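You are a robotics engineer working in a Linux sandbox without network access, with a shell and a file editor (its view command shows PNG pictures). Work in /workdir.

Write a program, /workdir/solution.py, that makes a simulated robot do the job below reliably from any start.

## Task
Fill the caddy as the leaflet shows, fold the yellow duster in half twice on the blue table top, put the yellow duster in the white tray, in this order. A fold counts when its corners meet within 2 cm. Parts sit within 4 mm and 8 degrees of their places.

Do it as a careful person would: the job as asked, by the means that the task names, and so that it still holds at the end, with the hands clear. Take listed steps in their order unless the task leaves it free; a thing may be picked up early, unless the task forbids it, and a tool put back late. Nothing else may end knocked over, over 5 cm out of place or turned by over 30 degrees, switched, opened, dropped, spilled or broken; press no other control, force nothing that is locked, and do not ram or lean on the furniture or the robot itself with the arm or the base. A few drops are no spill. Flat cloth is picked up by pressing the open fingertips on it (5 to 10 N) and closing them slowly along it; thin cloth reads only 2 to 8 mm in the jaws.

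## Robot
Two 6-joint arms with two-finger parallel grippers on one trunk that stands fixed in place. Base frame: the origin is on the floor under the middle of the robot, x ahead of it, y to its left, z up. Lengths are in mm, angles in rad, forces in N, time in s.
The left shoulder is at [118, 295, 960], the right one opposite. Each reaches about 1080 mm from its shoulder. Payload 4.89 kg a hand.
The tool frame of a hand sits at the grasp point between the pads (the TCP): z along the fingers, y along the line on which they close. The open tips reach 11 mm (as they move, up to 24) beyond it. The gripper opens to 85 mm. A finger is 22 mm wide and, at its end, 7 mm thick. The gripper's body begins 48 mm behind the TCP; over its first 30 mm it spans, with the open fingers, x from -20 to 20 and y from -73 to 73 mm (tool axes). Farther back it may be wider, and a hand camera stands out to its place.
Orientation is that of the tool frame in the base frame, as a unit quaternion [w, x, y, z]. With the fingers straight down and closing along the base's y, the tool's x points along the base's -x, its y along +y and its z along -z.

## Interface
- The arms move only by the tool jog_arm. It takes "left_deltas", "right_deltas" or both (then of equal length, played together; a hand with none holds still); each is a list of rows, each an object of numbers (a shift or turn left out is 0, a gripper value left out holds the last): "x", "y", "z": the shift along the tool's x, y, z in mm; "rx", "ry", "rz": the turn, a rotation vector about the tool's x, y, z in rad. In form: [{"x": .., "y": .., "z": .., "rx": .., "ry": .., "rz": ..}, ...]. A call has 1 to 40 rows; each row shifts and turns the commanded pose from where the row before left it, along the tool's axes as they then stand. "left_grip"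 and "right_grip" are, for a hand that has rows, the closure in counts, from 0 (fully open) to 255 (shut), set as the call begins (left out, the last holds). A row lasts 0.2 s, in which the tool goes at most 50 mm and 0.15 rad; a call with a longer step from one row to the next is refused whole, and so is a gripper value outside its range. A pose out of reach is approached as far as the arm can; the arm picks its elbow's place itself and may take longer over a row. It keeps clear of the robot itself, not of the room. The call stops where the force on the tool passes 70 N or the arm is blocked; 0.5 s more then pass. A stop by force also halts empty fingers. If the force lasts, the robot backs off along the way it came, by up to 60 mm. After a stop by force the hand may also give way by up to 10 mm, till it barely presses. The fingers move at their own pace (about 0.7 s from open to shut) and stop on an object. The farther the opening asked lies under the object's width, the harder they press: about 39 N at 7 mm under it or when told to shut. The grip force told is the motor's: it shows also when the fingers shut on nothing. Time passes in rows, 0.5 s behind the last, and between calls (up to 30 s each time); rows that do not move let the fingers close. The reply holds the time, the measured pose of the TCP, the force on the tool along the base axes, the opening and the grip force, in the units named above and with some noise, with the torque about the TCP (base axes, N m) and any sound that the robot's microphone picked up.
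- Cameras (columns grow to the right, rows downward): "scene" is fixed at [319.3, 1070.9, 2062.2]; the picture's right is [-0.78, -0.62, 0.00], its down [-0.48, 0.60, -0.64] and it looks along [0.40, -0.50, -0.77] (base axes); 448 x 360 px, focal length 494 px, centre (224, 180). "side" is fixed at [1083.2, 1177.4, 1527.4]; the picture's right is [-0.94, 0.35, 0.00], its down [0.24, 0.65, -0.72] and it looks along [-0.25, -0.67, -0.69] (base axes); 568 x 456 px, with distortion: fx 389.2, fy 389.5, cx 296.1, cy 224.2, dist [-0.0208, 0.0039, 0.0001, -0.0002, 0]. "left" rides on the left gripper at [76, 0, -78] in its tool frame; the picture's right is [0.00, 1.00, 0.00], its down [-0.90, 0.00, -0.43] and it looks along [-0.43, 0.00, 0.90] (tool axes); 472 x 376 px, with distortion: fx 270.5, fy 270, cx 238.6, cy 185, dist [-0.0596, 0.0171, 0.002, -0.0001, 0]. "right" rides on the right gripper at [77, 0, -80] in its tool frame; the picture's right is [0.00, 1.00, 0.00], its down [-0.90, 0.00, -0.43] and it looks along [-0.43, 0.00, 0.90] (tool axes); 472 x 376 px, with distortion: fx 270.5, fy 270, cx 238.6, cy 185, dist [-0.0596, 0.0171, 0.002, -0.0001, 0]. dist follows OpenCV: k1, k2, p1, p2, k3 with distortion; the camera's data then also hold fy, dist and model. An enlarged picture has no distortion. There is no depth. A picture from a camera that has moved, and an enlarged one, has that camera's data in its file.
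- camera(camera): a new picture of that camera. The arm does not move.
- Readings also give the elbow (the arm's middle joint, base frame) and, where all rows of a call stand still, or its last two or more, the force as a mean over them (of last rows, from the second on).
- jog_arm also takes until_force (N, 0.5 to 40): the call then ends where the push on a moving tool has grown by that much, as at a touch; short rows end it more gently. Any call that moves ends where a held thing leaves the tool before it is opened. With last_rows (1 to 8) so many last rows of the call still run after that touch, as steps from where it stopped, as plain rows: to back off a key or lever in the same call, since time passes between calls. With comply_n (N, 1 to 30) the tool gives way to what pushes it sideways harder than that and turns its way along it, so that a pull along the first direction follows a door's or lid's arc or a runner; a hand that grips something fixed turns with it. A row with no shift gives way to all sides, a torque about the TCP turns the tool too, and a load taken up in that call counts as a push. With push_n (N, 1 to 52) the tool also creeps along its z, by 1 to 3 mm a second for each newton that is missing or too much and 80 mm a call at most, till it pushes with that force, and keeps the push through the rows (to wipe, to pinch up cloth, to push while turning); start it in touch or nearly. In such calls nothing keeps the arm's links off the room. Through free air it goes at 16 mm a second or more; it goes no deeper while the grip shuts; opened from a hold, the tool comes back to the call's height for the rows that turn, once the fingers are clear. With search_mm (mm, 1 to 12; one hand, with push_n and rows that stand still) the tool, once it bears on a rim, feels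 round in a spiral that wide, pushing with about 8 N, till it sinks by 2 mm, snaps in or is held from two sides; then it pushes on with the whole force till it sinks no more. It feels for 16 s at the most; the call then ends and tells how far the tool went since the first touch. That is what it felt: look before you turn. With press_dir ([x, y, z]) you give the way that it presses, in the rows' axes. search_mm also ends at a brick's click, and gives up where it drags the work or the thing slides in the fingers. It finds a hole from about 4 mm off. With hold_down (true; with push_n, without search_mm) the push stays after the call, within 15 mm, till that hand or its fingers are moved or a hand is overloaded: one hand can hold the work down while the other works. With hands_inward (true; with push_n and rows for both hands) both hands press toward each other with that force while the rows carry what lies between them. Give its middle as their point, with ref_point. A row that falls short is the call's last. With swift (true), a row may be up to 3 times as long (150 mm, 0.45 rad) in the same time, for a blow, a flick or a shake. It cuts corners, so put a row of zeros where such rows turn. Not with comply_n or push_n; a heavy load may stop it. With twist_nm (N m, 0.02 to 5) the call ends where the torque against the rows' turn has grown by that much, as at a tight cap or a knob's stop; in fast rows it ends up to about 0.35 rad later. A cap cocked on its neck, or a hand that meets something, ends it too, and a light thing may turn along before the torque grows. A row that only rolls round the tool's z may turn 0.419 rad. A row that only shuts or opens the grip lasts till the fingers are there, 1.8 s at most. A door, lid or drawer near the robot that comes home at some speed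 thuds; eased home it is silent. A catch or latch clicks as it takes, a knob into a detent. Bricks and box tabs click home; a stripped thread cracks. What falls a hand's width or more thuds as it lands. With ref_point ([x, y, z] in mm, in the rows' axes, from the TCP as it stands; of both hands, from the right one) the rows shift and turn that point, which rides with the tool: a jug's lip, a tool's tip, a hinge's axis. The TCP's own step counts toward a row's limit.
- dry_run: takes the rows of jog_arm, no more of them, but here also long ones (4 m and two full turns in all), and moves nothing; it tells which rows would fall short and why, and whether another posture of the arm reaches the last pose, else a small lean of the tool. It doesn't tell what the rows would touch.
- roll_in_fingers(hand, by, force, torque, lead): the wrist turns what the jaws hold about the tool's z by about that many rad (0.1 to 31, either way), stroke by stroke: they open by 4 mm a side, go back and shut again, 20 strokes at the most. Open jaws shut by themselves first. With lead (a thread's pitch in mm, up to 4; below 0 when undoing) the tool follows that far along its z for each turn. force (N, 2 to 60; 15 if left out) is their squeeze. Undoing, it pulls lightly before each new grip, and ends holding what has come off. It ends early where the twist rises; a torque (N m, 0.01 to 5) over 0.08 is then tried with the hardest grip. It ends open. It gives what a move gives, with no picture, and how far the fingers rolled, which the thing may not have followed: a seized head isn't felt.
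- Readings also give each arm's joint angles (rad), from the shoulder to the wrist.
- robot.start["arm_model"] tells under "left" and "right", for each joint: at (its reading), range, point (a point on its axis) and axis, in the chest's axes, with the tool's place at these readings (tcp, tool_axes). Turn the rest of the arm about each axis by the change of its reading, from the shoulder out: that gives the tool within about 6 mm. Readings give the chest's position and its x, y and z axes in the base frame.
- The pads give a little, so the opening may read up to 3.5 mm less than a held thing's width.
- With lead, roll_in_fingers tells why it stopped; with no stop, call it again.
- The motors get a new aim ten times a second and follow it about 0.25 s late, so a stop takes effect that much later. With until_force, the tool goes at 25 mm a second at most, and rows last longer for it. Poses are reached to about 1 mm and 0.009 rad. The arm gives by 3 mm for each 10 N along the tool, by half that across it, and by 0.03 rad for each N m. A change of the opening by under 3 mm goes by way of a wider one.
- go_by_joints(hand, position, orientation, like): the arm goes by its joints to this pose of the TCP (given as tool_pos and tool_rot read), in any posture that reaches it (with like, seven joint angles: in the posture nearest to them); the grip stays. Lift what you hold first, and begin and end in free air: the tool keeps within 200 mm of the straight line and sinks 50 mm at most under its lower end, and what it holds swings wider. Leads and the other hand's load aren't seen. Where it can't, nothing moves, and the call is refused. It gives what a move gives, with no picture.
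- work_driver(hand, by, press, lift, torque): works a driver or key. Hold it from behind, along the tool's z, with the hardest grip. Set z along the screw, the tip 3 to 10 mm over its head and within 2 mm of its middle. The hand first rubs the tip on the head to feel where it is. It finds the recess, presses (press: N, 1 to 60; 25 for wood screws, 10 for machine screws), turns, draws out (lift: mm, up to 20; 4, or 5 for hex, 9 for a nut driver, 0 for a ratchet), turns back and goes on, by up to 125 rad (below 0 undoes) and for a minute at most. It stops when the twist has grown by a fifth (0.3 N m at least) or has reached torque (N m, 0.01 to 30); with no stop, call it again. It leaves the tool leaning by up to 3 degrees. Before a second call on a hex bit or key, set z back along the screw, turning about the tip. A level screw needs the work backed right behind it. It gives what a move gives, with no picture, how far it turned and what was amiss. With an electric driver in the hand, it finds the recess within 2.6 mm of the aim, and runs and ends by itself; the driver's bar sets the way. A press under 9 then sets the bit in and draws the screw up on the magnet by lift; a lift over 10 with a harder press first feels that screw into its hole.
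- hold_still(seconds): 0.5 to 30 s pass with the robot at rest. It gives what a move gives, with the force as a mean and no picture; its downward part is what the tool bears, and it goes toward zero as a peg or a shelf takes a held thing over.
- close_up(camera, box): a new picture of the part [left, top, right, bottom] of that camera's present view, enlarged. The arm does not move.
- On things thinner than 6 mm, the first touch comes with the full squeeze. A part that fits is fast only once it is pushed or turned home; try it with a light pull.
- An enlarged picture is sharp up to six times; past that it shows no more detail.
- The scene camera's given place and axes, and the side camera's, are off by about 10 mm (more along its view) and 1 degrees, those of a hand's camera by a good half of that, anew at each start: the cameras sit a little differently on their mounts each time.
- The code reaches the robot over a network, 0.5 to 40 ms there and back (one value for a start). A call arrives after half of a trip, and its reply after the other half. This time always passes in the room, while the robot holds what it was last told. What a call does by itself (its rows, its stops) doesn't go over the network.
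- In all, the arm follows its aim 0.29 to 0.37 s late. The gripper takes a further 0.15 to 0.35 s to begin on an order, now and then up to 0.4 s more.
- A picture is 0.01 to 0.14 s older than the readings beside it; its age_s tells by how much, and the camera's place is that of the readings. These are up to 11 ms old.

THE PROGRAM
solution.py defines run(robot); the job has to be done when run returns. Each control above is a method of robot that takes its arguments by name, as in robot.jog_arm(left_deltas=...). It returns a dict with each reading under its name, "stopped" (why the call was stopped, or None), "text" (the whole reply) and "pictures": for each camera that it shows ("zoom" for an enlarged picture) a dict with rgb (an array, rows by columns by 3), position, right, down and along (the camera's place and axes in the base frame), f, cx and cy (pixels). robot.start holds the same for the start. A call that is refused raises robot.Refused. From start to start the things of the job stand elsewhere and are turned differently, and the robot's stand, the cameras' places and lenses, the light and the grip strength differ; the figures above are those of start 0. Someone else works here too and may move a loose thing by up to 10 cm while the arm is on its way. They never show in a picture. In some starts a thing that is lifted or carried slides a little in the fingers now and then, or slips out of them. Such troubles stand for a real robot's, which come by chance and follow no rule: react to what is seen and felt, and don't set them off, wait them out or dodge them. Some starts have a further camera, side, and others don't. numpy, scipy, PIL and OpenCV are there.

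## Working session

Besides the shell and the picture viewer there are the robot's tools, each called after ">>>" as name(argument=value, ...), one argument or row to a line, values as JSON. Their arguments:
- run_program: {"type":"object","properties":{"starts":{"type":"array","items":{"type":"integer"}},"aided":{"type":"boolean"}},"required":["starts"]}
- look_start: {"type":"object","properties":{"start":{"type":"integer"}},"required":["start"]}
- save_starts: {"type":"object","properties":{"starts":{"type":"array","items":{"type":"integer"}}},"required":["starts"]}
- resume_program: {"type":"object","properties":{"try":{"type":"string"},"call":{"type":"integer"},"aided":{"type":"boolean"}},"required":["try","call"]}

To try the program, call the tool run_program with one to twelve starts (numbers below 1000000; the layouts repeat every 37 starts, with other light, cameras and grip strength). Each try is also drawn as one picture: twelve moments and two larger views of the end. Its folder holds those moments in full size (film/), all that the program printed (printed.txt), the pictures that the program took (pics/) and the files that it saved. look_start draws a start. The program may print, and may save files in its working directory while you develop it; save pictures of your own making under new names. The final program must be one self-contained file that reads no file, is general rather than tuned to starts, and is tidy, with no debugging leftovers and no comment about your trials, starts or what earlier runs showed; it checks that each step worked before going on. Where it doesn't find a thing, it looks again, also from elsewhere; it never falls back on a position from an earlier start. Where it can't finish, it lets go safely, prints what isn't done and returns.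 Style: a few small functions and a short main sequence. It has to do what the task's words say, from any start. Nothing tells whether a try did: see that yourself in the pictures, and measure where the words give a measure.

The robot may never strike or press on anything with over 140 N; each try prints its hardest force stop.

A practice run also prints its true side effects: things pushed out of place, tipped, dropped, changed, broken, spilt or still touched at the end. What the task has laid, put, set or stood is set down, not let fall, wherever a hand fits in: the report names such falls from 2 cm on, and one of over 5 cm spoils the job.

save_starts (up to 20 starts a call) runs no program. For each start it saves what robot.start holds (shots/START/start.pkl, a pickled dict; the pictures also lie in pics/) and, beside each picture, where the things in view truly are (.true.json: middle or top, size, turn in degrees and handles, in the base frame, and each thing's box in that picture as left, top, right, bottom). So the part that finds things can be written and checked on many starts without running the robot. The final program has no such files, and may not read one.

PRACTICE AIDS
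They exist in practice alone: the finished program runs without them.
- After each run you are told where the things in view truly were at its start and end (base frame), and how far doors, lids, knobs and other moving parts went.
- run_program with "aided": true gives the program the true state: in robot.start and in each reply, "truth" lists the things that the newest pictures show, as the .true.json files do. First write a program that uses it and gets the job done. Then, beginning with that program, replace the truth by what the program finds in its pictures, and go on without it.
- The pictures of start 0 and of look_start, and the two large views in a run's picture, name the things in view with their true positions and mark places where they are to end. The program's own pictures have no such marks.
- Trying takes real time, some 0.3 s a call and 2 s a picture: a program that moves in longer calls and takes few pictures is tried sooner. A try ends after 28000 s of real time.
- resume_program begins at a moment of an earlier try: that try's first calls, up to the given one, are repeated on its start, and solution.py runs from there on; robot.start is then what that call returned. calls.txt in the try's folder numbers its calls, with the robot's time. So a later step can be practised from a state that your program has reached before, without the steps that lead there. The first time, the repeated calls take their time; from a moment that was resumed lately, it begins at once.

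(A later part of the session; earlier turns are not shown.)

```bash
cd /workdir; cat src/10_geom.py src/50_room.py src/70_plan.py
```

```text
"""Fill the track care caddy, fold the yellow duster twice and lay it in the white tray.

Lengths are in mm. A pose is a 4 x 4 matrix; most helpers also take stacks of poses.
"""
import copy
from contextlib import suppress
from itertools import permutations, product
from types import SimpleNamespace

import cv2
import numpy as np
from scipy import linalg, ndimage
from scipy.spatial import cKDTree
from scipy.spatial.transform import Rotation

X, Y, Z = np.eye(3)


class Trouble(Exception):
    """A step did not work out."""


# ---------------------------------------------------------------- geometry

def norm(v):
    return np.linalg.norm(v, axis=-1)


def unit(v):
    return np.asarray(v, float) / np.maximum(norm(v), 1e-9)[..., None]


def dot(a, b):
    return np.sum(a * b, axis=-1)


def pose(shift=(0, 0, 0), turn=(0, 0, 0)):
    """The pose with this position and this rotation vector."""
    shift, turn = np.broadcast_arrays(np.asarray(shift, float), np.asarray(turn, float))
    T = np.zeros(shift.shape[:-1] + (4, 4))
    T[..., :3, :3] = Rotation.from_rotvec(turn.reshape(-1, 3).copy()).as_matrix().reshape(shift.shape + (3,))
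    T[..., :3, 3], T[..., 3, 3] = shift, 1
    return T


def frame(origin, x, z):
    """The pose at origin with this z axis, and its x axis as near to x as can be."""
    origin, x, z = np.broadcast_arrays(origin, x, unit(z))
    y = unit(np.cross(z, x))
    T = pose(origin)
    T[..., :3, :3] = np.stack([np.cross(y, z), y, z], axis=-1)
    return T


def at(T):
    return T[..., :3, 3]


def axis(T, k):
    return T[..., :3, k]


def carry(T, points):
    """Points (n x 3) given in T, expressed in T's parent frame."""
    return np.asarray(points, float) @ np.swapaxes(T[..., :3, :3], -1, -2) + at(T)[..., None, :]


def local(T, points):
    """Points given in T's parent frame, expressed in T."""
    return (points - at(T)) @ T[:3, :3]


def shifted(T, by):
    return pose(by) @ T


def step_between(A, B):
    """Shift and rotation vector that take pose A to pose B, in A's axes."""
    D = np.linalg.inv(A) @ B
    return np.r_[at(D), Rotation.from_matrix(D[:3, :3]).as_rotvec()]


def heading(angle):
    return np.stack([np.cos(angle), np.sin(angle), 0 * angle], axis=-1)


def bearing(v):
    return np.arctan2(v[..., 1], v[..., 0])


def level(v):
    return unit(v * [1, 1, 0])


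def grid(*ranges):
    """All combinations of the ranges' values, one per row."""
    return np.stack(np.meshgrid(*ranges, indexing="ij"), axis=-1).reshape(-1, len(ranges)).astype(float)


# ---------------------------------------------------------------- the table and the big things on it

TABLE_HEIGHT = 740
TABLE_HALF, BOARD_HALF, TRAY_HALF = np.array([310, 600]), np.array([150, 110]), np.array([110, 110])
BOARD_HEIGHT, TRAY_HEIGHT = 9, 22


class Chart:
    """Square cells on a level rectangle round a pose."""

    def __init__(self, T, half, cell):
        self.pose, self.cell, self.count = T, cell, np.ceil(np.divide(half, cell)).astype(int)
        self.shape = tuple(2 * self.count + 1)
        self.own = grid(*(cell * np.arange(-n, n + 1) for n in self.count), [0]).reshape(self.shape + (3,))
        self.points = carry(T, self.own)

    def read(self, image, points):
        return sample(image, (local(self.pose, points)[..., :2] / self.cell + self.count)[..., ::-1])

    def share(self, views, image_of):
        """For each cell, the mean of the views' images there, and the number of views that see it."""
        total = seen = 0
        for view in views:
            pixels = view.project(self.points)
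            total, seen = total + sample(image_of(view) * view.clear, pixels), seen + sample(view.clear, pixels)
        return total / np.maximum(seen, 0.01), seen

    def best_match(self, evidence, pattern, radius, yaws):
        """The pose at which a pattern, a function of points in its own frame, agrees best with the evidence."""
        patch = Chart(np.eye(4), (radius, radius), self.cell).own
        found = []
        for yaw in yaws:
            kernel = pattern(local(pose(turn=yaw * Z), patch)).astype(np.float32)
            match = cv2.filter2D(np.float32(evidence), -1, kernel / np.abs(kernel).sum(), borderType=cv2.BORDER_CONSTANT)
            found.append((match.max(), yaw, np.unravel_index(match.argmax(), match.shape)))
        quality, yaw, cell = max(found)
        return self.pose @ pose(self.own[cell], yaw * Z), quality


def outside(points, half):
    """How far points lie outside of a rectangle round the origin; negative inside."""
    return np.max(np.abs(points[..., :2]) - half, axis=-1)


def find_rectangle(views, colour, half, chart):
    """The pose of a rectangle of this colour on the chart, and how well it matches."""
    def pattern(points):
        distance = outside(points, half) / chart.cell
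        return np.interp(distance, (-0.5, 0.5, 4, 5), (1, -0.5, -0.5, 0))

    share, _ = chart.share(views, lambda view: view.shows[colour])
    return chart.best_match(share, pattern, norm(half) + 5 * chart.cell, np.radians(np.arange(-90, 90, 2)))


def locate(views, colour, half, chart):
    """The pose of a level rectangle of this colour, fitted to its edges."""
    T, match = find_rectangle(views, colour, half, chart)
    if match < 0.2:
        raise Trouble(f"no {colour} rectangle was found")
    outline = Shape((0, *half, colour), (0.01, *half, colour))
    return fit_edges(outline, facing_away(T), views, (20, 20, 12, 6, 3), (9, 9, 0, 0, 0, 0.03))[0]


def facing_away(T):
    """The same level rectangle, with its x axis pointing away from the robot."""
    return T if axis(T, 0) @ at(T) > 0 else T @ pose(turn=np.pi * Z)


def blobs(mask):
    """The mask's connected pieces, largest first."""
    labels, _ = ndimage.label(mask)
    return (labels == k + 1 for k in np.argsort(-np.bincount(labels.ravel())[1:]))


def box(T, half, depth):
    """The corners of a box whose top is centred on T."""
    return carry(T, grid([-half[0], half[0]], [-half[1], half[1]], [0, -depth]))


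def depth_in(mask):
    """For each cell of the mask, the distance in cells to the nearest cell outside of it."""
    return cv2.distanceTransform(np.uint8(mask), cv2.DIST_L2, 5)


def wide_pieces(mask, radius):
    """What is wider than twice the radius in the mask, with its corners."""
    core = depth_in(mask) > radius
    return ndimage.binary_propagation(core, mask=mask & (depth_in(~core) < 3 * radius))


def duster_pixels(view):
    yellow = ndimage.binary_fill_holes(view.shows["yellow"] & (view.clear > 0))
    return wide_pieces(yellow, 22 / view.pixel_size(view.on_plane(view.centre, TABLE_HEIGHT)))


def find_caddy(view, table):
    """The pose of the caddy's top, told by its dark holes, and how well they match."""
    rims = cKDTree(CADDY.points)

    def pattern(points):
        distance, k = rims.query(points)
        return np.clip(dot(points - CADDY.points[k], CADDY.outward[k]) / 2, -1, 1) * (distance < 7)

    chart = Chart(shifted(table, (BOARD_HEIGHT + CADDY.height) * Z), TABLE_HALF, 2)
    red, _ = chart.share([view], lambda view: view.rgb[..., 0])
    warm, _ = chart.share([view], lambda view: view.shows["wood"] | view.shows["orange"])
    contrast = (red - ndimage.gaussian_filter(red, 6)) * (ndimage.uniform_filter(warm, 9) > 0.6)
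    return chart.best_match(contrast, pattern, 110, np.radians(np.arange(-180, 180, 4)))


class Room:
    """Where the table and the big things on it are."""

    def __init__(self, table):
        self.table, self.chart, self.fine = table, Chart(table, TABLE_HALF + 100, 4), Chart(table, TABLE_HALF + 100, 1.2)
        self.board = self.caddy = self.tray = self.bay = None
        self.clutter = self.duster = np.zeros(self.chart.shape, bool)

    def on(self, points, *things):
        """Whether the points lie over one of these things."""
        halves = {"table": TABLE_HALF, "board": BOARD_HALF, "caddy": CADDY.half, "tray": TRAY_HALF}
        return np.any([outside(local(getattr(self, name), points), halves[name]) < 0 for name in things], axis=0)

    def ground(self, points):
        """The height of the table, the board or the caddy under the points."""
        heights = np.full(points.shape[:-1], at(self.table)[2])
        for name in ("board", "caddy"):
            heights[self.on(points, name)] = at(getattr(self, name))[2]
        return heights

    def map_duster(self, views):
        share, seen = self.chart.share(views, duster_pixels)
        self.duster = np.where(seen > 0.5, share > 0.6, self.duster) & self.on(self.chart.points, "table")

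    def map_clutter(self, views):
        """Mark all else that hides the table top; the wall behind counts too."""
        points = self.chart.points
        hidden = self.chart.share(views, lambda view: view.shows["table"])[0] < 0.3
        hidden &= self.on(points, "table") | (self.chart.own[..., 0] > 0)
        known = ndimage.binary_dilation(self.on(points, "board", "tray") | self.duster, iterations=4)
        self.clutter = wide_pieces(hidden & ~known, 35 / self.chart.cell)

    def weigh(self, view):
        """Note for each colour how much each pixel speaks for a part of that colour."""
        seen = view.on_plane(grid(*map(np.arange, view.size)).reshape(*view.size, 2).swapaxes(0, 1), at(self.table)[2])
        caddy = view.outline(box(self.caddy, CADDY.half, CADDY.height), 2)
        wood = view.shows["wood"] & (caddy | view.outline(box(self.board, BOARD_HALF, BOARD_HEIGHT), 2))
        free = (view.clear > 0) & ~(caddy & view.shows["brown"])
        bare = free & (outside(local(self.table, seen), TABLE_HALF) < -10)
        bare &= self.chart.read(self.clutter | self.duster, seen) == 0
        bare &= ~view.outline(box(self.tray, TRAY_HALF, TRAY_HEIGHT), 3)
        bare &= ~ndimage.binary_dilation(duster_pixels(view), iterations=2)
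        bare &= np.abs(outside(local(self.board, seen), BOARD_HALF + 4)) > 6 * view.shows["black"] - 1
        against = np.where(view.shows["table"], -1, np.where(wood, -0.5, -0.2)) * bare
        view.evidence = {colour: np.float32(np.where(shows & ~wood, free if colour in ("pink", "blue") else bare, against))
                         for colour, shows in view.shows.items()}


# ---------------------------------------------------------------- keeping clear, and choosing a grasp

HOVER, WALL_HEIGHT = 70, 2000

# Room beside the part for each finger, room to keep round the fingers, and the cost of making do with that
BERTHS = ((8, 6, 0), (5.5, 3.5, 1.5), (13, 3.5, 2), (4, 2, 4))


class Skyline:
    """How high the table is built up at each spot, with these parts on it."""

    def __init__(self, room, parts):
        self.chart, self.base, self.grown = room.fine, at(room.table)[2], {}
        behind = np.maximum.accumulate(room.clutter)
        piles = [np.minimum(2.5 * room.chart.cell * depth + foot * (depth > 0), top)
                 for depth, foot, top in ((np.cumsum(behind, axis=0), 20, 290), (depth_in(room.duster), 5, 65))]
        points = self.chart.points
        rim = TRAY_HEIGHT * (np.abs(outside(local(room.tray, points), TRAY_HALF) + 3) < 4)
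        self.heights = np.float32(np.max([room.chart.read(np.maximum(*piles), points), room.ground(points) - self.base, rim], axis=0))
        self.heights[self.chart.own[..., 0] > TABLE_HALF[0] - 8] = WALL_HEIGHT
        for part in parts:
            if part.pose is not None:
                self.add(part.shape, part.pose)

    def add(self, shape, T):
        points = carry(T, np.r_[shape.skin, shape.edge_table[0]])
        cells = np.round(local(self.chart.pose, points)[:, :2] / self.chart.cell + self.chart.count).astype(int)
        np.maximum.at(self.heights, tuple(np.clip(cells, 0, 2 * self.chart.count).T), points[:, 2] - self.base)

    def top(self, points, margin):
        """The height of the highest thing within the margin round each point."""
        if margin not in self.grown:
            size = 2 * round(margin / self.chart.cell) + 1
            kind = cv2.MORPH_ELLIPSE if margin < 20 else cv2.MORPH_RECT
            self.grown[margin] = cv2.dilate(self.heights, cv2.getStructuringElement(kind, (size, size)))
        return self.base + self.chart.read(self.grown[margin], points)

    def gap(self, points, margin):
        return np.min(points[..., 2] - self.top(points, margin), axis=-1)

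    def hand_gap(self, arm, poses, opening, margin):
        """For each pose, how far the arm could sink before it touches something."""
        return np.min([self.gap(carry(poses, finger_points(opening).reshape(-1, 3)), margin),
                       self.gap(carry(poses, HAND_BODY), 14) - 6, self.gap(arm.links(poses), 50) - 55], axis=0)


def travel(arm, sky, goal, load=None, opening=None, speed=200, low=False):
    """Go up as far as is needed to pass over everything, then across, then down to the goal."""
    start = arm.pose
    lowest = max(0 if low else at(start)[2], at(goal)[2], 0 if load is not None else sky.base + 135)
    for height in lowest + np.arange(0, 300, 12):
        up, over = (arm.within_reach(shifted(T, (height - at(T)[2]) * Z)) for T in (start, goal))
        path = np.r_[[up], arm.between(up, over, 40)]
        gap = sky.hand_gap(arm, path, max(arm.opening, opening or 0), 12).min()
        if gap > 12 and (load is None or sky.gap(carry(path, load), 12).min() > 12):
            return arm.go(up, over, goal, speed=speed, opening=opening)
    raise Trouble("there is no free way")


def symmetries(shape):
    """The poses that lay the shape on itself."""
    turns = pose(turn=np.outer(np.arange(0, 6.2, np.pi / (12 if shape.round else 1)), Z))
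    return turns if shape.ends_differ else np.r_[turns, turns @ pose(shape.height * Z, np.pi * X)]


def grasps(shape):
    """For each pair of sides: the width, tool poses in the shape's frame that hold it there, and their costs."""
    widest = shape.rings[:, :2].max(axis=0)
    top = shape.rings[shape.rings[:, 0] > 0.9 * widest[0], 2].max()
    pad = grid(np.linspace(-10, 10, 7), [0], -np.arange(1.5, 35, 3))
    for side in range(1 if shape.round else 2):
        width, span, along = 2 * widest[1 - side], 3.3 if shape.round else widest[side], (X, Y)[side]
        offsets = np.arange(-4, 5) * (max(span, 10) / 4)
        pitch, offset, height = grid(np.arange(-12, 12) * np.pi / 12, offsets, np.arange(top, 0, -1.5 - top / 25)).T[..., None]
        fingers = np.sin(pitch) * along - np.cos(pitch) * Z
        tips = frame(offset * along + height * Z, np.cross(np.cross(Z, along), fingers), fingers)
        touch = carry(tips, pad)
        touching = (np.abs(touch @ along) < span) & (touch[..., 2] > 0) & (touch[..., 2] < top)
        count = np.maximum(touching.sum(axis=1), 1)
        centre = np.sum(touch * touching[..., None], axis=1) / count[:, None]
        lopsided = np.abs(touching @ pad[:, 0]) / count + np.abs(centre @ along) / 2
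        costs = (8 if shape.round else 20) / count + 0.12 * lopsided + 0.02 * np.abs(centre[:, 2] - top / 2)
        yield width, (tips @ pose(-finger_tip(width) * Z))[count > 4], costs[count > 4]


def posture_costs(arm, sky, poses, width):
    """What it costs the arm to take these poses; infinite where it plainly cannot."""
    costs = np.full(poses.shape[:-2], np.inf)
    steep = poses[..., 2, 2] < -0.48
    T = poses[steep]
    tips = grid([-11, 11], [-width / 2 - 9, width / 2 + 9], [finger_tip(width)])
    can = arm.reaches(T) & arm.reaches(shifted(T, HOVER * Z)) & (sky.gap(carry(T, tips), 0) > 1)
    costs[steep] = np.where(can, 3 * np.arccos(np.minimum(-T[:, 2, 2], 1)) ** 1.5 + 0.25 * np.abs(arm.roll(T)), np.inf)
    return costs


def berth_costs(arm, sky, poses, costs, width):
    """The costs with that of a tight spot added, and how wide to open the hand at each pose."""
    untried, openings, extra = np.isfinite(costs), np.zeros(costs.shape), np.full(costs.shape, np.inf)
    for room_for_finger, margin, cost in BERTHS:
        opening, fits = width + 2 * room_for_finger, untried.copy()
        fits[untried] = sky.hand_gap(arm, poses[untried], opening, margin) > 1.5
        extra[fits], openings[fits], untried = cost, opening, untried & ~fits
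    return costs + extra, openings


def plan_transfer(arm, room, part, goal):
    """The best way to take the part from where it is to the goal in one grasp, or None."""
    start = frame(at(part.pose), Z, axis(part.pose, 2)) if part.shape.round and part.pose[2, 2] < 0.98 else part.pose
    ends, skies, best = [T @ symmetries(part.shape) for T in (start, goal)], [], None
    for T in (start, goal):
        skies.append(Skyline(room, [other for other in PARTS if other is not part]))
        skies[-1].add(part.shape, T)
    for width, holds, costs in grasps(part.shape):
        postures = [posture_costs(arm, sky, end[:, None] @ holds, width) for sky, end in zip(skies, ends)]
        least = costs + postures[0].min(axis=0) + postures[1].min(axis=0)
        for batch in np.array_split(np.argsort(least), len(least) // 15):
            if least[batch[0]] >= (best.cost - 0.5 if best else np.inf):
                break
            (picking, pick_openings), (placing, place_openings) = (
                berth_costs(arm, sky, end[:, None] @ holds[batch], posture[:, batch], width)
                for sky, end, posture in zip(skies, ends, postures))
            total = costs[batch] + picking.min(axis=0) + placing.min(axis=0)
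            k = total.argmin()
            i, j = picking[:, k].argmin(), placing[:, k].argmin()
            if total[k] < (best.cost if best else np.inf):
                best = SimpleNamespace(cost=total[k], width=width, hold=holds[batch[k]], start=ends[0][i], goal=ends[1][j],
                                       pick_opening=pick_openings[i, k], place_opening=place_openings[j, k])
    return best


def free_spots(room, parts, near):
    """Bare, flat spots well away from these parts and all else, the nearest to a point first."""
    sky = Skyline(room, parts)
    spots = Chart(room.table, TABLE_HALF - 70, 15).points.reshape(-1, 3)
    spots[:, 2] = room.ground(spots)
    rim = np.abs(outside(local(room.board, spots), BOARD_HALF))
    spots = spots[(sky.top(spots, 50) < spots[:, 2] + 10) & (rim > 40) & ~room.on(spots, "caddy", "tray")]
    return spots[np.argsort(norm(spots - near))]
```

```bash
cd /workdir; cat src/75_look.py src/80_caddy.py; sed -n '/^def fold_and_put_away/,$p' old/v038/90_duster.py
```

```text
# ---------------------------------------------------------------- looking round

def go_to_look(arm, table, target, offset, turn=0, sky=None):
    """Aim the camera at the target from this offset in the table's axes, or from as near to there as the arm gets."""
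    eye = target + table[:3, :3] @ offset
    for _ in range(40):
        T = sight_pose(eye, target, bearing(axis(table, 0)) + turn)
        if not arm.reaches(T):
            eye = eye + 15 * level(arm.shoulder - eye)
        elif sky and sky.hand_gap(arm, T, FULLY_OPEN, 12) < 20:
            eye = eye + 12 * Z - 6 * axis(table, 0)
        else:
            break
    opening = None if arm.holds else FULLY_OPEN
    if sky:
        travel(arm, sky, T, opening=opening, speed=240)
    else:
        arm.go(T, opening=opening, speed=240)


def look(arm, table, target, offset, turn=0, width=None, sky=None):
    go_to_look(arm, table, target, offset, turn, sky)
    return snap(arm, target if width else None, width)


def park(arm):
    arm.go(frame(np.array([440, 450 * arm.side, 1100]), -X, -Z), speed=240)


def find_table(robot, arms):
    """The table's rough pose from the fixed cameras; if they don't show it, again with the arms drawn back."""
    pictures = robot.start["pictures"]
    names = [name for name in pictures if name not in ("left", "right")]
    for _ in range(2):
        in_the_way = np.concatenate([arm.links(arm.pose) for arm in arms])
        views = [View(pictures[name], in_the_way=in_the_way) for name in names]
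        table, match = find_rectangle(views, "table", TABLE_HALF + 20, Chart(pose((600, 0, TABLE_HEIGHT)), (1300, 1500), 20))
        if match > 0.2:
            return facing_away(table)
        for arm in arms:
            park(arm)
        pictures = {name: robot.camera(camera=name)["pictures"][name] for name in names}
    raise Trouble("the blue table was not found")


def best_caddy(views, table):
    finds = [find_caddy(view, table) for view in views if view.shows["wood"].mean() > 0.04]
    return max(finds, key=lambda find: find[1], default=(table, 0))


def overview(arm, table):
    """Pictures of the whole table from high up, and the pose of the caddy in them."""
    views = []
    for x, ys in ((-150, (-390, -130, 130, 390)), (-50, (260, 0, -260))):
        views += [look(arm, table, carry(table, [(x, y, 0)])[0], (-130, 0, 470)) for y in ys]
        caddy, match = best_caddy(views[-len(ys):], table)
        if match > 22:
            return views, caddy
    raise Trouble("the caddy was not found")


def explore(arm, table):
    """Calibrate the hand's camera on the caddy's holes, and find the big things on the table."""
    views, caddy = overview(arm, table)
    stands = (((-30, 110, 270), -1.3), ((-10, 0, 290), 0), ((-30, -110, 270), 1.3), ((-150, 0, 250), 0))
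    near = [look(arm, caddy, at(caddy), offset, turn, 190) for offset, turn in stands]
    views += [look(arm, caddy, carry(caddy, [(-40, y, 0)])[0], (-30, 0, 300)) for y in (-130, 130)]
    caddy, edges = fit_edges(CADDY, caddy, near + views, (12, 12, 9, 9, 6, 6, 4, 3, 2, 1.5, 1.5), (30, 30, 30, 0, 0, 0.1), calibrate=True)
    if fit_edges(CADDY, caddy, near, (1.5,), np.zeros(6))[1] < 0.5:
        raise Trouble("the camera could not be calibrated on the caddy")
    table = shifted(table, (at(caddy)[2] - CADDY.height - BOARD_HEIGHT - at(table)[2]) * Z)
    room = Room(locate(views, "table", TABLE_HALF, Chart(table, TABLE_HALF + 200, 10)))
    room.caddy = caddy
    room.board = locate(views, "wood", BOARD_HALF, Chart(shifted(room.table, BOARD_HEIGHT * Z), TABLE_HALF, 6))
    room.tray = locate(views, "white", TRAY_HALF, Chart(shifted(room.table, TRAY_HEIGHT * Z), TABLE_HALF, 6))
    room.map_duster(views)
    room.map_clutter(views)
    return room


def track_caddy(room, views, start):
    """Fit the caddy anew, from this pose, to the rims that the parts leave in sight; they move along with it."""
    placed = [part for part in PARTS if part.placed]
    views = [view.without([carry(hole_of(start, part), part.shape.corners.clip([-99, -99, CADDY.depth], None))
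                           for part in placed]) for view in views]
    caddy, edges = fit_edges(CADDY, start, views, (6, 4, 3, 2, 1.5, 1.5), (3, 3, 0, 0, 0, 0.01))
    if edges > 0.45 and norm(carry(caddy, CADDY.points) - carry(room.caddy, CADDY.points)).max() > 1.5:
        room.caddy = caddy
        for part in placed:
            part.pose = hole_of(caddy, part)
    return edges > 0.45


def survey(arm, room, whole_table=False):
    """Look over the board and its surroundings, or over the whole table, and find the parts that are still loose."""
    middle = 0 if whole_table else local(room.table, at(room.board))[1] - 40
    front = [(-200, y, -110) for y in np.arange(-450, 451, 180) if whole_table or abs(y) < 300]
    back = [(-100 + 60 * whole_table, y, -10) for y in np.arange(420, -421, -210) if whole_table or abs(y) < 300]
    sky = Skyline(room, PARTS)
    views = [look(arm, room.table, carry(room.table, [(x, middle + y, 0)])[0], (lean, 0, 320), sky=sky)
             for x, y, lean in front + back]
    if not track_caddy(room, views, room.caddy):
        track_caddy(room, views, best_caddy(views, room.table)[0])
    room.map_duster(views)
    for view in views:
        room.weigh(view)
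    for part in sorted(PARTS, key=lambda part: (not part.placed, PLAINEST_FIRST.index(part.shape.colours[0]))):
        if not part.placed:
            fits = search(room, part, views)
            part.leads = [T for score, _, T in fits[:3] if score > 0.14]
            part.pose = part.leads[0] if part.leads else None
        for view in views if part.pose is not None else ():
            explain(view, part)


def close_look(arm, room, part, offset):
    """An enlarged picture of the part, without the parts that stand in front of it."""
    middle = middle_of(part)
    view = look(arm, room.table, middle, offset, width=55 + 0.7 * part.shape.height, sky=Skyline(room, PARTS))
    nearer = lambda other: norm((middle_of(other) - at(view.camera))[:2]) < norm((middle - at(view.camera))[:2])
    view = view.without([carry(other.pose, other.shape.corners) for other in PARTS if other.placed and nearer(other)])
    room.weigh(view)
    return view


def inspect(arm, room, part):
    """Follow the part's leads till enlarged pictures show it, and fit its pose to them; returns the pictures."""
    for part.pose in part.leads:
        views = []
        for offset in ((-90, 70, 220), (10, -70, 230), (-100, -50, 210)):
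            views.append(close_look(arm, room, part, offset))
            if len(views) > 1:
                spots = middle_of(part) + grid(range(-15, 16, 3), range(-15, 16, 3), [0])
                poses = [part.pose, *likely_poses(room, part.shape, views, spots)]
                _, edges, T = best_fit(room, part.shape, views, poses, 12)
                if edges > 0.5:
                    part.pose, part.leads = T, [T]
                    return views
    part.pose, part.leads = None, []
    raise Trouble(f"the {part.name} was not found")


# ---------------------------------------------------------------- filling the caddy

def pick(arm, room, part, plan, views):
    """Look once more from just above the part, then take it."""
    travel(arm, Skyline(room, PARTS), shifted(plan.start @ plan.hold, HOVER * Z), opening=plan.pick_opening)
    view = snap(arm, middle_of(part), 40 + part.shape.height)
    seen, edges = fit_edges(part.shape, plan.start, [view], (3, 2, 1.5), (2, 2, 0, 0, 0, 0.05))
    if edges < 0.35 or norm(at(seen) - at(plan.start)) > 3:
        raise Trouble(f"the {part.name} has moved")
    target = fit_edges(part.shape, plan.start, views + [view], (2, 1.5), FLAT)[0] @ plan.hold
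    arm.settle_at(shifted(target, HOVER * Z))
    if arm.go(target, until_force=6) and at(arm.pose)[2] > at(target)[2] + 2:
        raise Trouble(f"the fingers met something on their way to the {part.name}")
    arm.settle_at(target)
    part.pose = None
    arm.grip(0)
    if abs(arm.opening + 1.5 - plan.width) > 4:
        raise Trouble(f"the fingers did not close on the {part.name}")


def seen_hold(arm, part, hold):
    """The tool's pose on the held part: as it was, unless the hand's camera clearly shows that the part has slid."""
    tool, pads = arm.pose, pose(10 * Z)
    held = tool @ np.linalg.inv(hold)
    view = snap(arm, middle_of(part, held), 25 + part.shape.height)
    fits = []
    for drop, turn in grid([0, 4, 8, 12], [0, -0.12, 0.12]):
        slid = shifted(tool, -drop * Z) @ pads @ pose(turn=turn * Y) @ np.linalg.inv(hold @ pads)
        T, edges = fit_edges(part.shape, slid, [view], (3, 2, 1.5, 1, 1), (3, 0.3, 3, 0, 0.1, 0), tool[:3, :3])
        step = step_between(held @ hold @ pads, T @ hold @ pads)
        slide = norm(step[:3]) + 40 * norm(step[3:])
        fits.append((edges - 0.015 * slide + 0.05 * (slide < 5), edges, slide, T))
    _, edges, slide, T = max(fits, key=lambda fit: fit[0])
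    return np.linalg.inv(T) @ tool if edges > 0.4 and slide > 8 else hold


def lower(arm, target):
    """Lower the hand gently to the target and a little beyond, till something bears."""
    arm.go(shifted(target, -8 * Z), speed=12, until_force=4)


def release(arm, part, plan):
    arm.grip(plan.place_opening)
    part.pose, part.leads = plan.goal, [plan.goal]
    arm.go(shifted(arm.pose, HOVER * Z), speed=100)


def carry_to(arm, room, part, plan, height):
    """Bring the held part to this height above its goal."""
    load = carry(np.linalg.inv(plan.hold), part.shape.skin[:400])
    travel(arm, Skyline(room, PARTS), shifted(plan.goal @ plan.hold, height * Z), load)
    plan.hold = seen_hold(arm, part, plan.hold)


def insert(arm, room, part, plan):
    """Put the held part in its hole, feeling for the hole where the part bears on its rim."""
    goal_on_caddy = np.linalg.inv(room.caddy) @ plan.goal
    for _ in range(3):
        carry_to(arm, room, part, plan, CADDY.depth + 22)
        held = carry(arm.pose @ np.linalg.inv(plan.hold), part.shape.corners)
        track_caddy(room, [snap(arm).without([held])], room.caddy)
        plan.goal = room.caddy @ goal_on_caddy
        target = plan.goal @ plan.hold
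        arm.settle_at(shifted(target, (CADDY.depth + 5) * Z))
        lower(arm, target)
        if 9 < at(arm.pose)[2] - at(target)[2] < CADDY.depth + 8:
            arm.grip(None, push_n=8, search_mm=3, press_dir=(-arm.pose[2, :3]).tolist())
        if at(arm.pose)[2] - at(target)[2] < 9:
            return release(arm, part, plan)
        arm.go(shifted(arm.pose, 20 * Z), speed=100)
    raise Trouble(f"the {part.name} does not go into its hole")


def in_its_hole(room, part):
    hole = hole_of(room.caddy, part)
    upright = abs(part.pose[2, 2]) > 0.99 and (part.pose[2, 2] > 0 or not part.shape.ends_differ)
    return upright and norm(middle_of(part) - middle_of(part, hole)) < 4


def seen_seated(arm, room, part):
    """Whether the part is seen from two sides to sit in its hole."""
    views = [close_look(arm, room, part, (-100, side, 210)) for side in (-80, 80)]
    part.pose, edges = fit_edges(part.shape, part.pose, views, (5, 3, 2, 1.5), (2, 2, 1, 0.02, 0.02, 0.02), ground=room.ground)
    track_caddy(room, [view.without([carry(part.pose, part.shape.corners)]) for view in views], room.caddy)
    return edges > 0.5 and in_its_hole(room, part)


def put_aside(arm, room, part, views, away_from):
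    """Stand the part on a free spot, or else lay it there with its top toward the robot; false if neither can be done."""
    spots = free_spots(room, [other for other in PARTS if other is not part], at(part.pose))
    spots = spots[norm(spots - away_from) > 110][:40:13]
    ways = [shifted(room.table, -at(room.table)) @ pose(turn=tilt * Y) @ pose(turn=turn * Z)
            for tilt, turn in grid([0, -np.pi / 2], [0] if part.shape.round else [0, np.pi / 2])]
    plans = (plan_transfer(arm, room, part, goal) for way in ways for goal in laid_down(room, part.shape, spots, way)[0])
    plan = next(filter(None, plans), None)
    if plan:
        pick(arm, room, part, plan, views)
        carry_to(arm, room, part, plan, 22)
        lower(arm, plan.goal @ plan.hold)
        release(arm, part, plan)
    return plan is not None


def make_room(arm, room, part):
    """Move the loose part that stands nearest to this one out of the way; false if none is near or can be taken."""
    distance = lambda other: norm(middle_of(other) - middle_of(part))
    loose = [other for other in PARTS if other is not part and not other.placed and other.leads]
    return any(put_aside(arm, room, other, inspect(arm, room, other), middle_of(part))
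               for other in sorted(loose, key=distance) if distance(other) < 90)


def advance(arm, room, part):
    """Put the part in its hole or, where that takes more than one grasp, get one step nearer to it."""
    views = inspect(arm, room, part)
    part.placed = in_its_hole(room, part)
    if part.placed:
        return
    plan = plan_transfer(arm, room, part, hole_of(room.caddy, part))
    if not plan or (plan.cost > 9 and part.pose[2, 2] < 0.7):
        if put_aside(arm, room, part, views, at(room.caddy)):
            return
    if plan:
        pick(arm, room, part, plan, views)
        insert(arm, room, part, plan)
        part.placed = seen_seated(arm, room, part)
    elif not make_room(arm, room, part):
        raise Trouble(f"the {part.name} cannot be got at")


def let_go(arm, room):
    """Put what the hand still holds on a free spot, and raise the hand."""
    if arm.holds:
        arm.go(shifted(arm.pose, 30 * Z), speed=100)
        spot = free_spots(room, PARTS, at(arm.pose))[0]
        travel(arm, Skyline(room, PARTS), shifted(arm.pose, spot + 130 * Z - at(arm.pose)), grid([-30, 30], [-30, 30], [90]))
        arm.go(shifted(arm.pose, -130 * Z), speed=25, until_force=4)
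    arm.grip(arm.opening + 10)
    arm.go(shifted(arm.pose, 60 * Z), speed=100)


def fill_caddy(arm, room):
    survey(arm, room)
    for part in PARTS:
        misses = 0
        for _ in range(8):
            try:
                advance(arm, room, part)
            except Trouble as trouble:
                print(trouble)
                misses += not part.leads
                let_go(arm, room)
                survey(arm, room, whole_table=misses % 2 == 0 and misses > 0)
            if part.placed:
                part.pose = hole_of(room.caddy, part)
                break
        else:
            print(f"the {part.name} is not in the caddy")
def fold_and_put_away(arms, room):
    """Look at the duster, take the step that its shape calls for, and so on till it lies folded in the tray."""
    room.duster[:], room.bay = False, find_bay(room)
    near, made, closed_side = carry(room.bay, [DUSTER / 2 * X])[0], 0, None
    for _ in range(18):
        sky = Skyline(room, PARTS)
        try:
            duster = see_duster(arms, room, sky, near, 2 + 3 * made)
            folds = max((times for times in range(made + 1) if duster.lies_folded(times)), default=None)
            near, made = carry(room.bay, [DUSTER / 2 * X])[0], folds or 0
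            if folds is None:
                spread_out(arms, room, sky, duster)
            elif folds < 2:
                fold(arms, room, sky, duster)
                made, closed_side = folds + 1, axis(room.bay, 0)
            else:
                find_tray(arms[0], room, sky)
                if in_the_tray(room, duster):
                    return
                closed_side, near = put_in_tray(arms, room, duster, closed_side), at(room.tray)
        except Trouble as trouble:
            print(trouble)
            with suppress(Trouble):
                put_down(arms, room, sky)
    print("the duster does not lie folded twice in the tray")
```

```bash
cd /workdir; cat tools/plan_test.py; cat tools/ed.py; cat tools/stages.py | head -40; ls runs | tail -30
```

```text
import sys,time; sys.path.insert(0,'/workdir/tools')
from data import *
from truth import truth
S=build(['/workdir/dev.py','/workdir/lab0.py','/workdir/exp.py']); use(S,globals())
import builtins; print=builtins.print
for name in ('pinch','follow','let_loose','draw_out','park','touch_down','jog','move','lift_clear','where','travel','log'): setattr(S,name,lambda *a,**k:None)
S.Arm.grip=S.Arm.go=lambda *a,**k:None; S.can_move=lambda p:True
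last={}
e0=S.easiest
def easiest(sky,ch):
    t=time.time(); p,w=e0(sky,ch); last['w']=w; last['p']=p
    last['txt']=last.get('txt','')+' | %s %s>%s %s'%(''.join(a.name[0] for a in p),tf(w[0]),tf(w[-1]),[int(np.degrees(np.arccos(-q[:,2,2].clip(-1,1))).max()) for q in p.values()])
    return p,w
S.easiest=easiest
def poly(P):
    P=carry(room.table,np.c_[np.array(P,float)[:,:2],np.full(len(P),2)])
    if cv2.contourArea(np.float32(P[:,:2]),True)<0: P=P[::-1]
    return Duster(ndimage.gaussian_filter1d(np.concatenate([spaced(a,b,1.1) for a,b in zip(P,np.roll(P,-1,0))]),1,axis=0,mode='wrap'))
H=[(-221,31),(-160,26),(-140,10),(-100,20),(-78,22),(-70,10),(-66,-70),(-85,-80),(-62,-100),(-115,-100),(-180,-135),(-200,-133),(-265,-100),(-268,-85),(-260,-65),(-225,-15),(-236,-10)]
for lay in map(int,sys.argv[2:]) if sys.argv[2:] else range(37):
    st=pickle.load(open(f'shots/{lay}/start.pkl','rb')); T=truth(lay)
    if 'white tray inside' not in T: print(lay,'no tray'); continue
    rd=dict(st); arms=[Arm(types.SimpleNamespace(start=st),n,rd) for n in ('left','right')]
    t=T['blue table top']; room=Room(facing_away(pose(t['top'],np.radians(t['yaw']+90)*Z)))
    room.board,room.caddy=room.table@pose((-110,270,9)),room.table@pose((-32,270,31))
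    t=T['white tray inside']; room.tray=pose(np.add(t['top'],18*Z),np.radians(t['yaw'])*Z); own=room.chart.own
    room.clutter=(outside(own-(175,360,0),(95,150))<0)|(norm(own-(175,-30,0))<100)|(own[...,0]>305)
    arms=sorted(arms,key=lambda a:norm(a.shoulder-at(room.table)))
    tf=lambda p:str(local(room.table,np.asarray(p)[...,:3])[...,:2].round().astype(int).tolist()).replace(' ','').replace('],[',' ').replace('[[','').replace(']]','')
    for p in PARTS: p.pose=hole_of(room.caddy,p)
    room.bay=find_bay(room); sky=Skyline(room,PARTS); y=local(room.table,at(room.bay))[1]; t0=time.time(); last['txt']=''
    def tr(f,*a):
        try: f(*a); return True
        except Trouble as e: last['txt']+=' | FAIL '+f.__name__
    s=arms[0].side; inl=lambda L,P:local(room.table,carry(L,np.c_[np.array(P,float),np.zeros(len(P))]))
    sq=poly([(-285,y-164),(43,y-164),(43,y+164),(-285,y+164)]); W=sys.argv[1]
    if 'T' in W:
        for S.WHICH in (0,1): tr(spread_out,arms,room,sky,poly(H),[])
    if '1' in W: tr(spread_out,arms,room,sky,poly(inl(diagonal(room,-s),[(8,-220),(8,205),(-12,222),(-228,6)])),[])
    if '2' in W: tr(lay_as_sheet,arms,room,sky,edge_holds(room,sq))
    if 'P' in W: tr(pat_corners,arms[0],room,sky,sq)
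    if 'F' in W:
        for S.STROKE in (False,True):
            tr(fold,arms,room,sky,sq,np.zeros(3)); tr(lambda:last.update(o=fold(arms,room,sky,poly([(-125,y-167),(-125,y+167),(-291,y+167),(-291,y-167)]),-axis(room.bay,0))))
            last['txt']+=' opens %s'%(last['o']@room.table[:3,:3]).round(1)
    if 'C' in W:
        st=poly([(-290,y-84),(-122,y-84),(-122,y+84),(-290,y+84)]); q=st.square(-axis(room.bay,0)-s*axis(room.bay,1)); got=[]; s0=S.slide; S.slide=lambda *a:(got.append(a[-1]),s0(*a))
        tr(bring_to_the_edge,arms[0],room,sky,q); S.slide=s0; c=clamping(arms[0],room,got[0]); keep=dict(rd)
        rd[arms[0].name+'_tool_pos']=at(c[-1]); rd[arms[0].name+'_tool_rot']=np.roll(Rotation.from_matrix(c[-1][:3,:3]).as_quat(),1); S.holds_cloth=lambda a:True
        tr(put_in_tray,arms[0],room,sky,c); last['txt']+=' tray %s end tilt %.2f'%(tf(at(room.tray)),np.arccos(-last['p'][arms[0]][-1][2,2])); rd.update(keep)
    print(lay,arms[0].name[0],'y%d'%y,'%.0fs'%(time.time()-t0),last['txt'].replace('FAIL lay_as_sheet','-'))
def sub(f,a,b,n=1):
    f='/workdir/'+f; s=open(f).read(); assert a in s,(f,a); open(f,'w').write(s.replace(a,b) if n==0 else s.replace(a,b,n))
def between(f,a,b,new):
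    f='/workdir/'+f; s=open(f).read(); i=s.index(a); j=s.index(b,i+1) if b else len(s); open(f,'w').write(s[:i]+new+s[j:])
"""stages.py batch...: per fold and logged stage: corner offsets (long: away from the crease; out: toward hand 0's end)"""
import sys,re; sys.path.insert(0,'/workdir/tools')
from calls import *
def corners(r,T):
    for t in r.get('truth') or []:
        if t['name']=='yellow duster' and t.get('own_corners'): return local(T,np.array(t['own_corners'],float))
def tips(r,T):
    out=[]
    for a in ('left','right'):
        P=pose(r[a+'_tool_pos'],Rotation.from_quat(np.roll(r[a+'_tool_rot'],-1)).as_rotvec()); out.append((local(T,carry(P,[finger_tip(r[a+'_grip_width'])*Z])[0]),T[:3,:3].T@P[:3,2],r[a+'_grip_width']))
    return out
def last(R,c,T): return next(x for x in (corners(R[k][2],T) for k in range(c,0,-1)) if x is not None)
only=[a for a in sys.argv[1:] if a in('F1','F2')]
for b in [a for a in sys.argv[1:] if a not in only]:
  for d in sorted(glob.glob(f'/workdir/runs/{b}_start*' if '_' not in b else '/workdir/runs/'+b.replace('_','_start'))):
    R=records(d); T=table_of(R); L=open(d+'/log.txt').read().split('\n')
    for i,l in enumerate(L):
        m=re.search(r'#(\d+) +way fold ',l)
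        if not m: continue
        c=int(m.group(1)); C0=last(R,c,T)
        k0=next((k for k in range(c,len(R)) if R[k][1].get('left_grip')==255),None)
        if k0 is None: continue
        P0=np.array([t[0] for t in tips(R[k0-1][2],T)]); n=np.cross(unit((P0[0]-P0[1])*[1,1,0]),Z); u=np.cross(Z,n)
        under=(C0-P0.mean(0))@n>0; two=np.sort(norm(C0[:,None]-C0)[np.triu_indices(4,1)])[1]<70
        if not two: top=~under; left=(C0-P0.mean(0))@u>0
        if only and 'F%d'%(1+two) not in only: continue
        print(d.split('/')[-1].replace('_start','_'),'F%d'%(1+two),'o%d'%R[k0-1][2]['left_grip_width'],'w',*['%.1f'%t[2] for t in tips(R[k0][2],T)]); f=None
        for x in L[i+1:]:
            if re.search(r'way (fold|lay|fetch|tray|put_in|carry)',x) or '!!' in x: break
            m=re.search(r'#(\d+) +(hanging|laid\S*|released|SEE)(.*)',x)
            if not m: continue
            e=int(m.group(1)); C=last(R,e,T); tag=m.group(2); info=''
            if tag!='SEE' and tag!='released' or f is None:
                E=tips(next(R[k][2] for k in range(e,0,-1) if R[k][0]=='jog_arm'),T); v=unit((E[0][0]-E[1][0])*[1,1,0]); f=np.cross(v,Z); M=(E[0][0]+E[1][0])/2
                info='x%d z%d,%d tilt %d,%d w%.1f,%.1f'%(M[0],E[0][0][2],E[1][0][2],*[np.degrees(np.arcsin(-t[1]@f)) for t in E],E[0][2],E[1][2])
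            if tag=='SEE': info=re.sub(r' +',' ',m.group(3))[:28]
            lng=-C[:,2] if tag=='hanging' else -(C-M)@f; lat=(C-M)@v; z=(C-M)@f if tag=='hanging' else C[:,2]
            try:
              if not two:
                s=''
039_start17
039_start28
039_start4
039_start6
039_start7
040_start0
040_start15
040_start17
040_start28
040_start4
040_start7
041_start10
041_start12
041_start15
041_start17
041_start18
041_start20
041_start22
041_start28
041_start34
041_start4
041_start6
041_start7
042_start7
043_start7
044_start7
045_start7
046_start7
047_start7
048_start7
```

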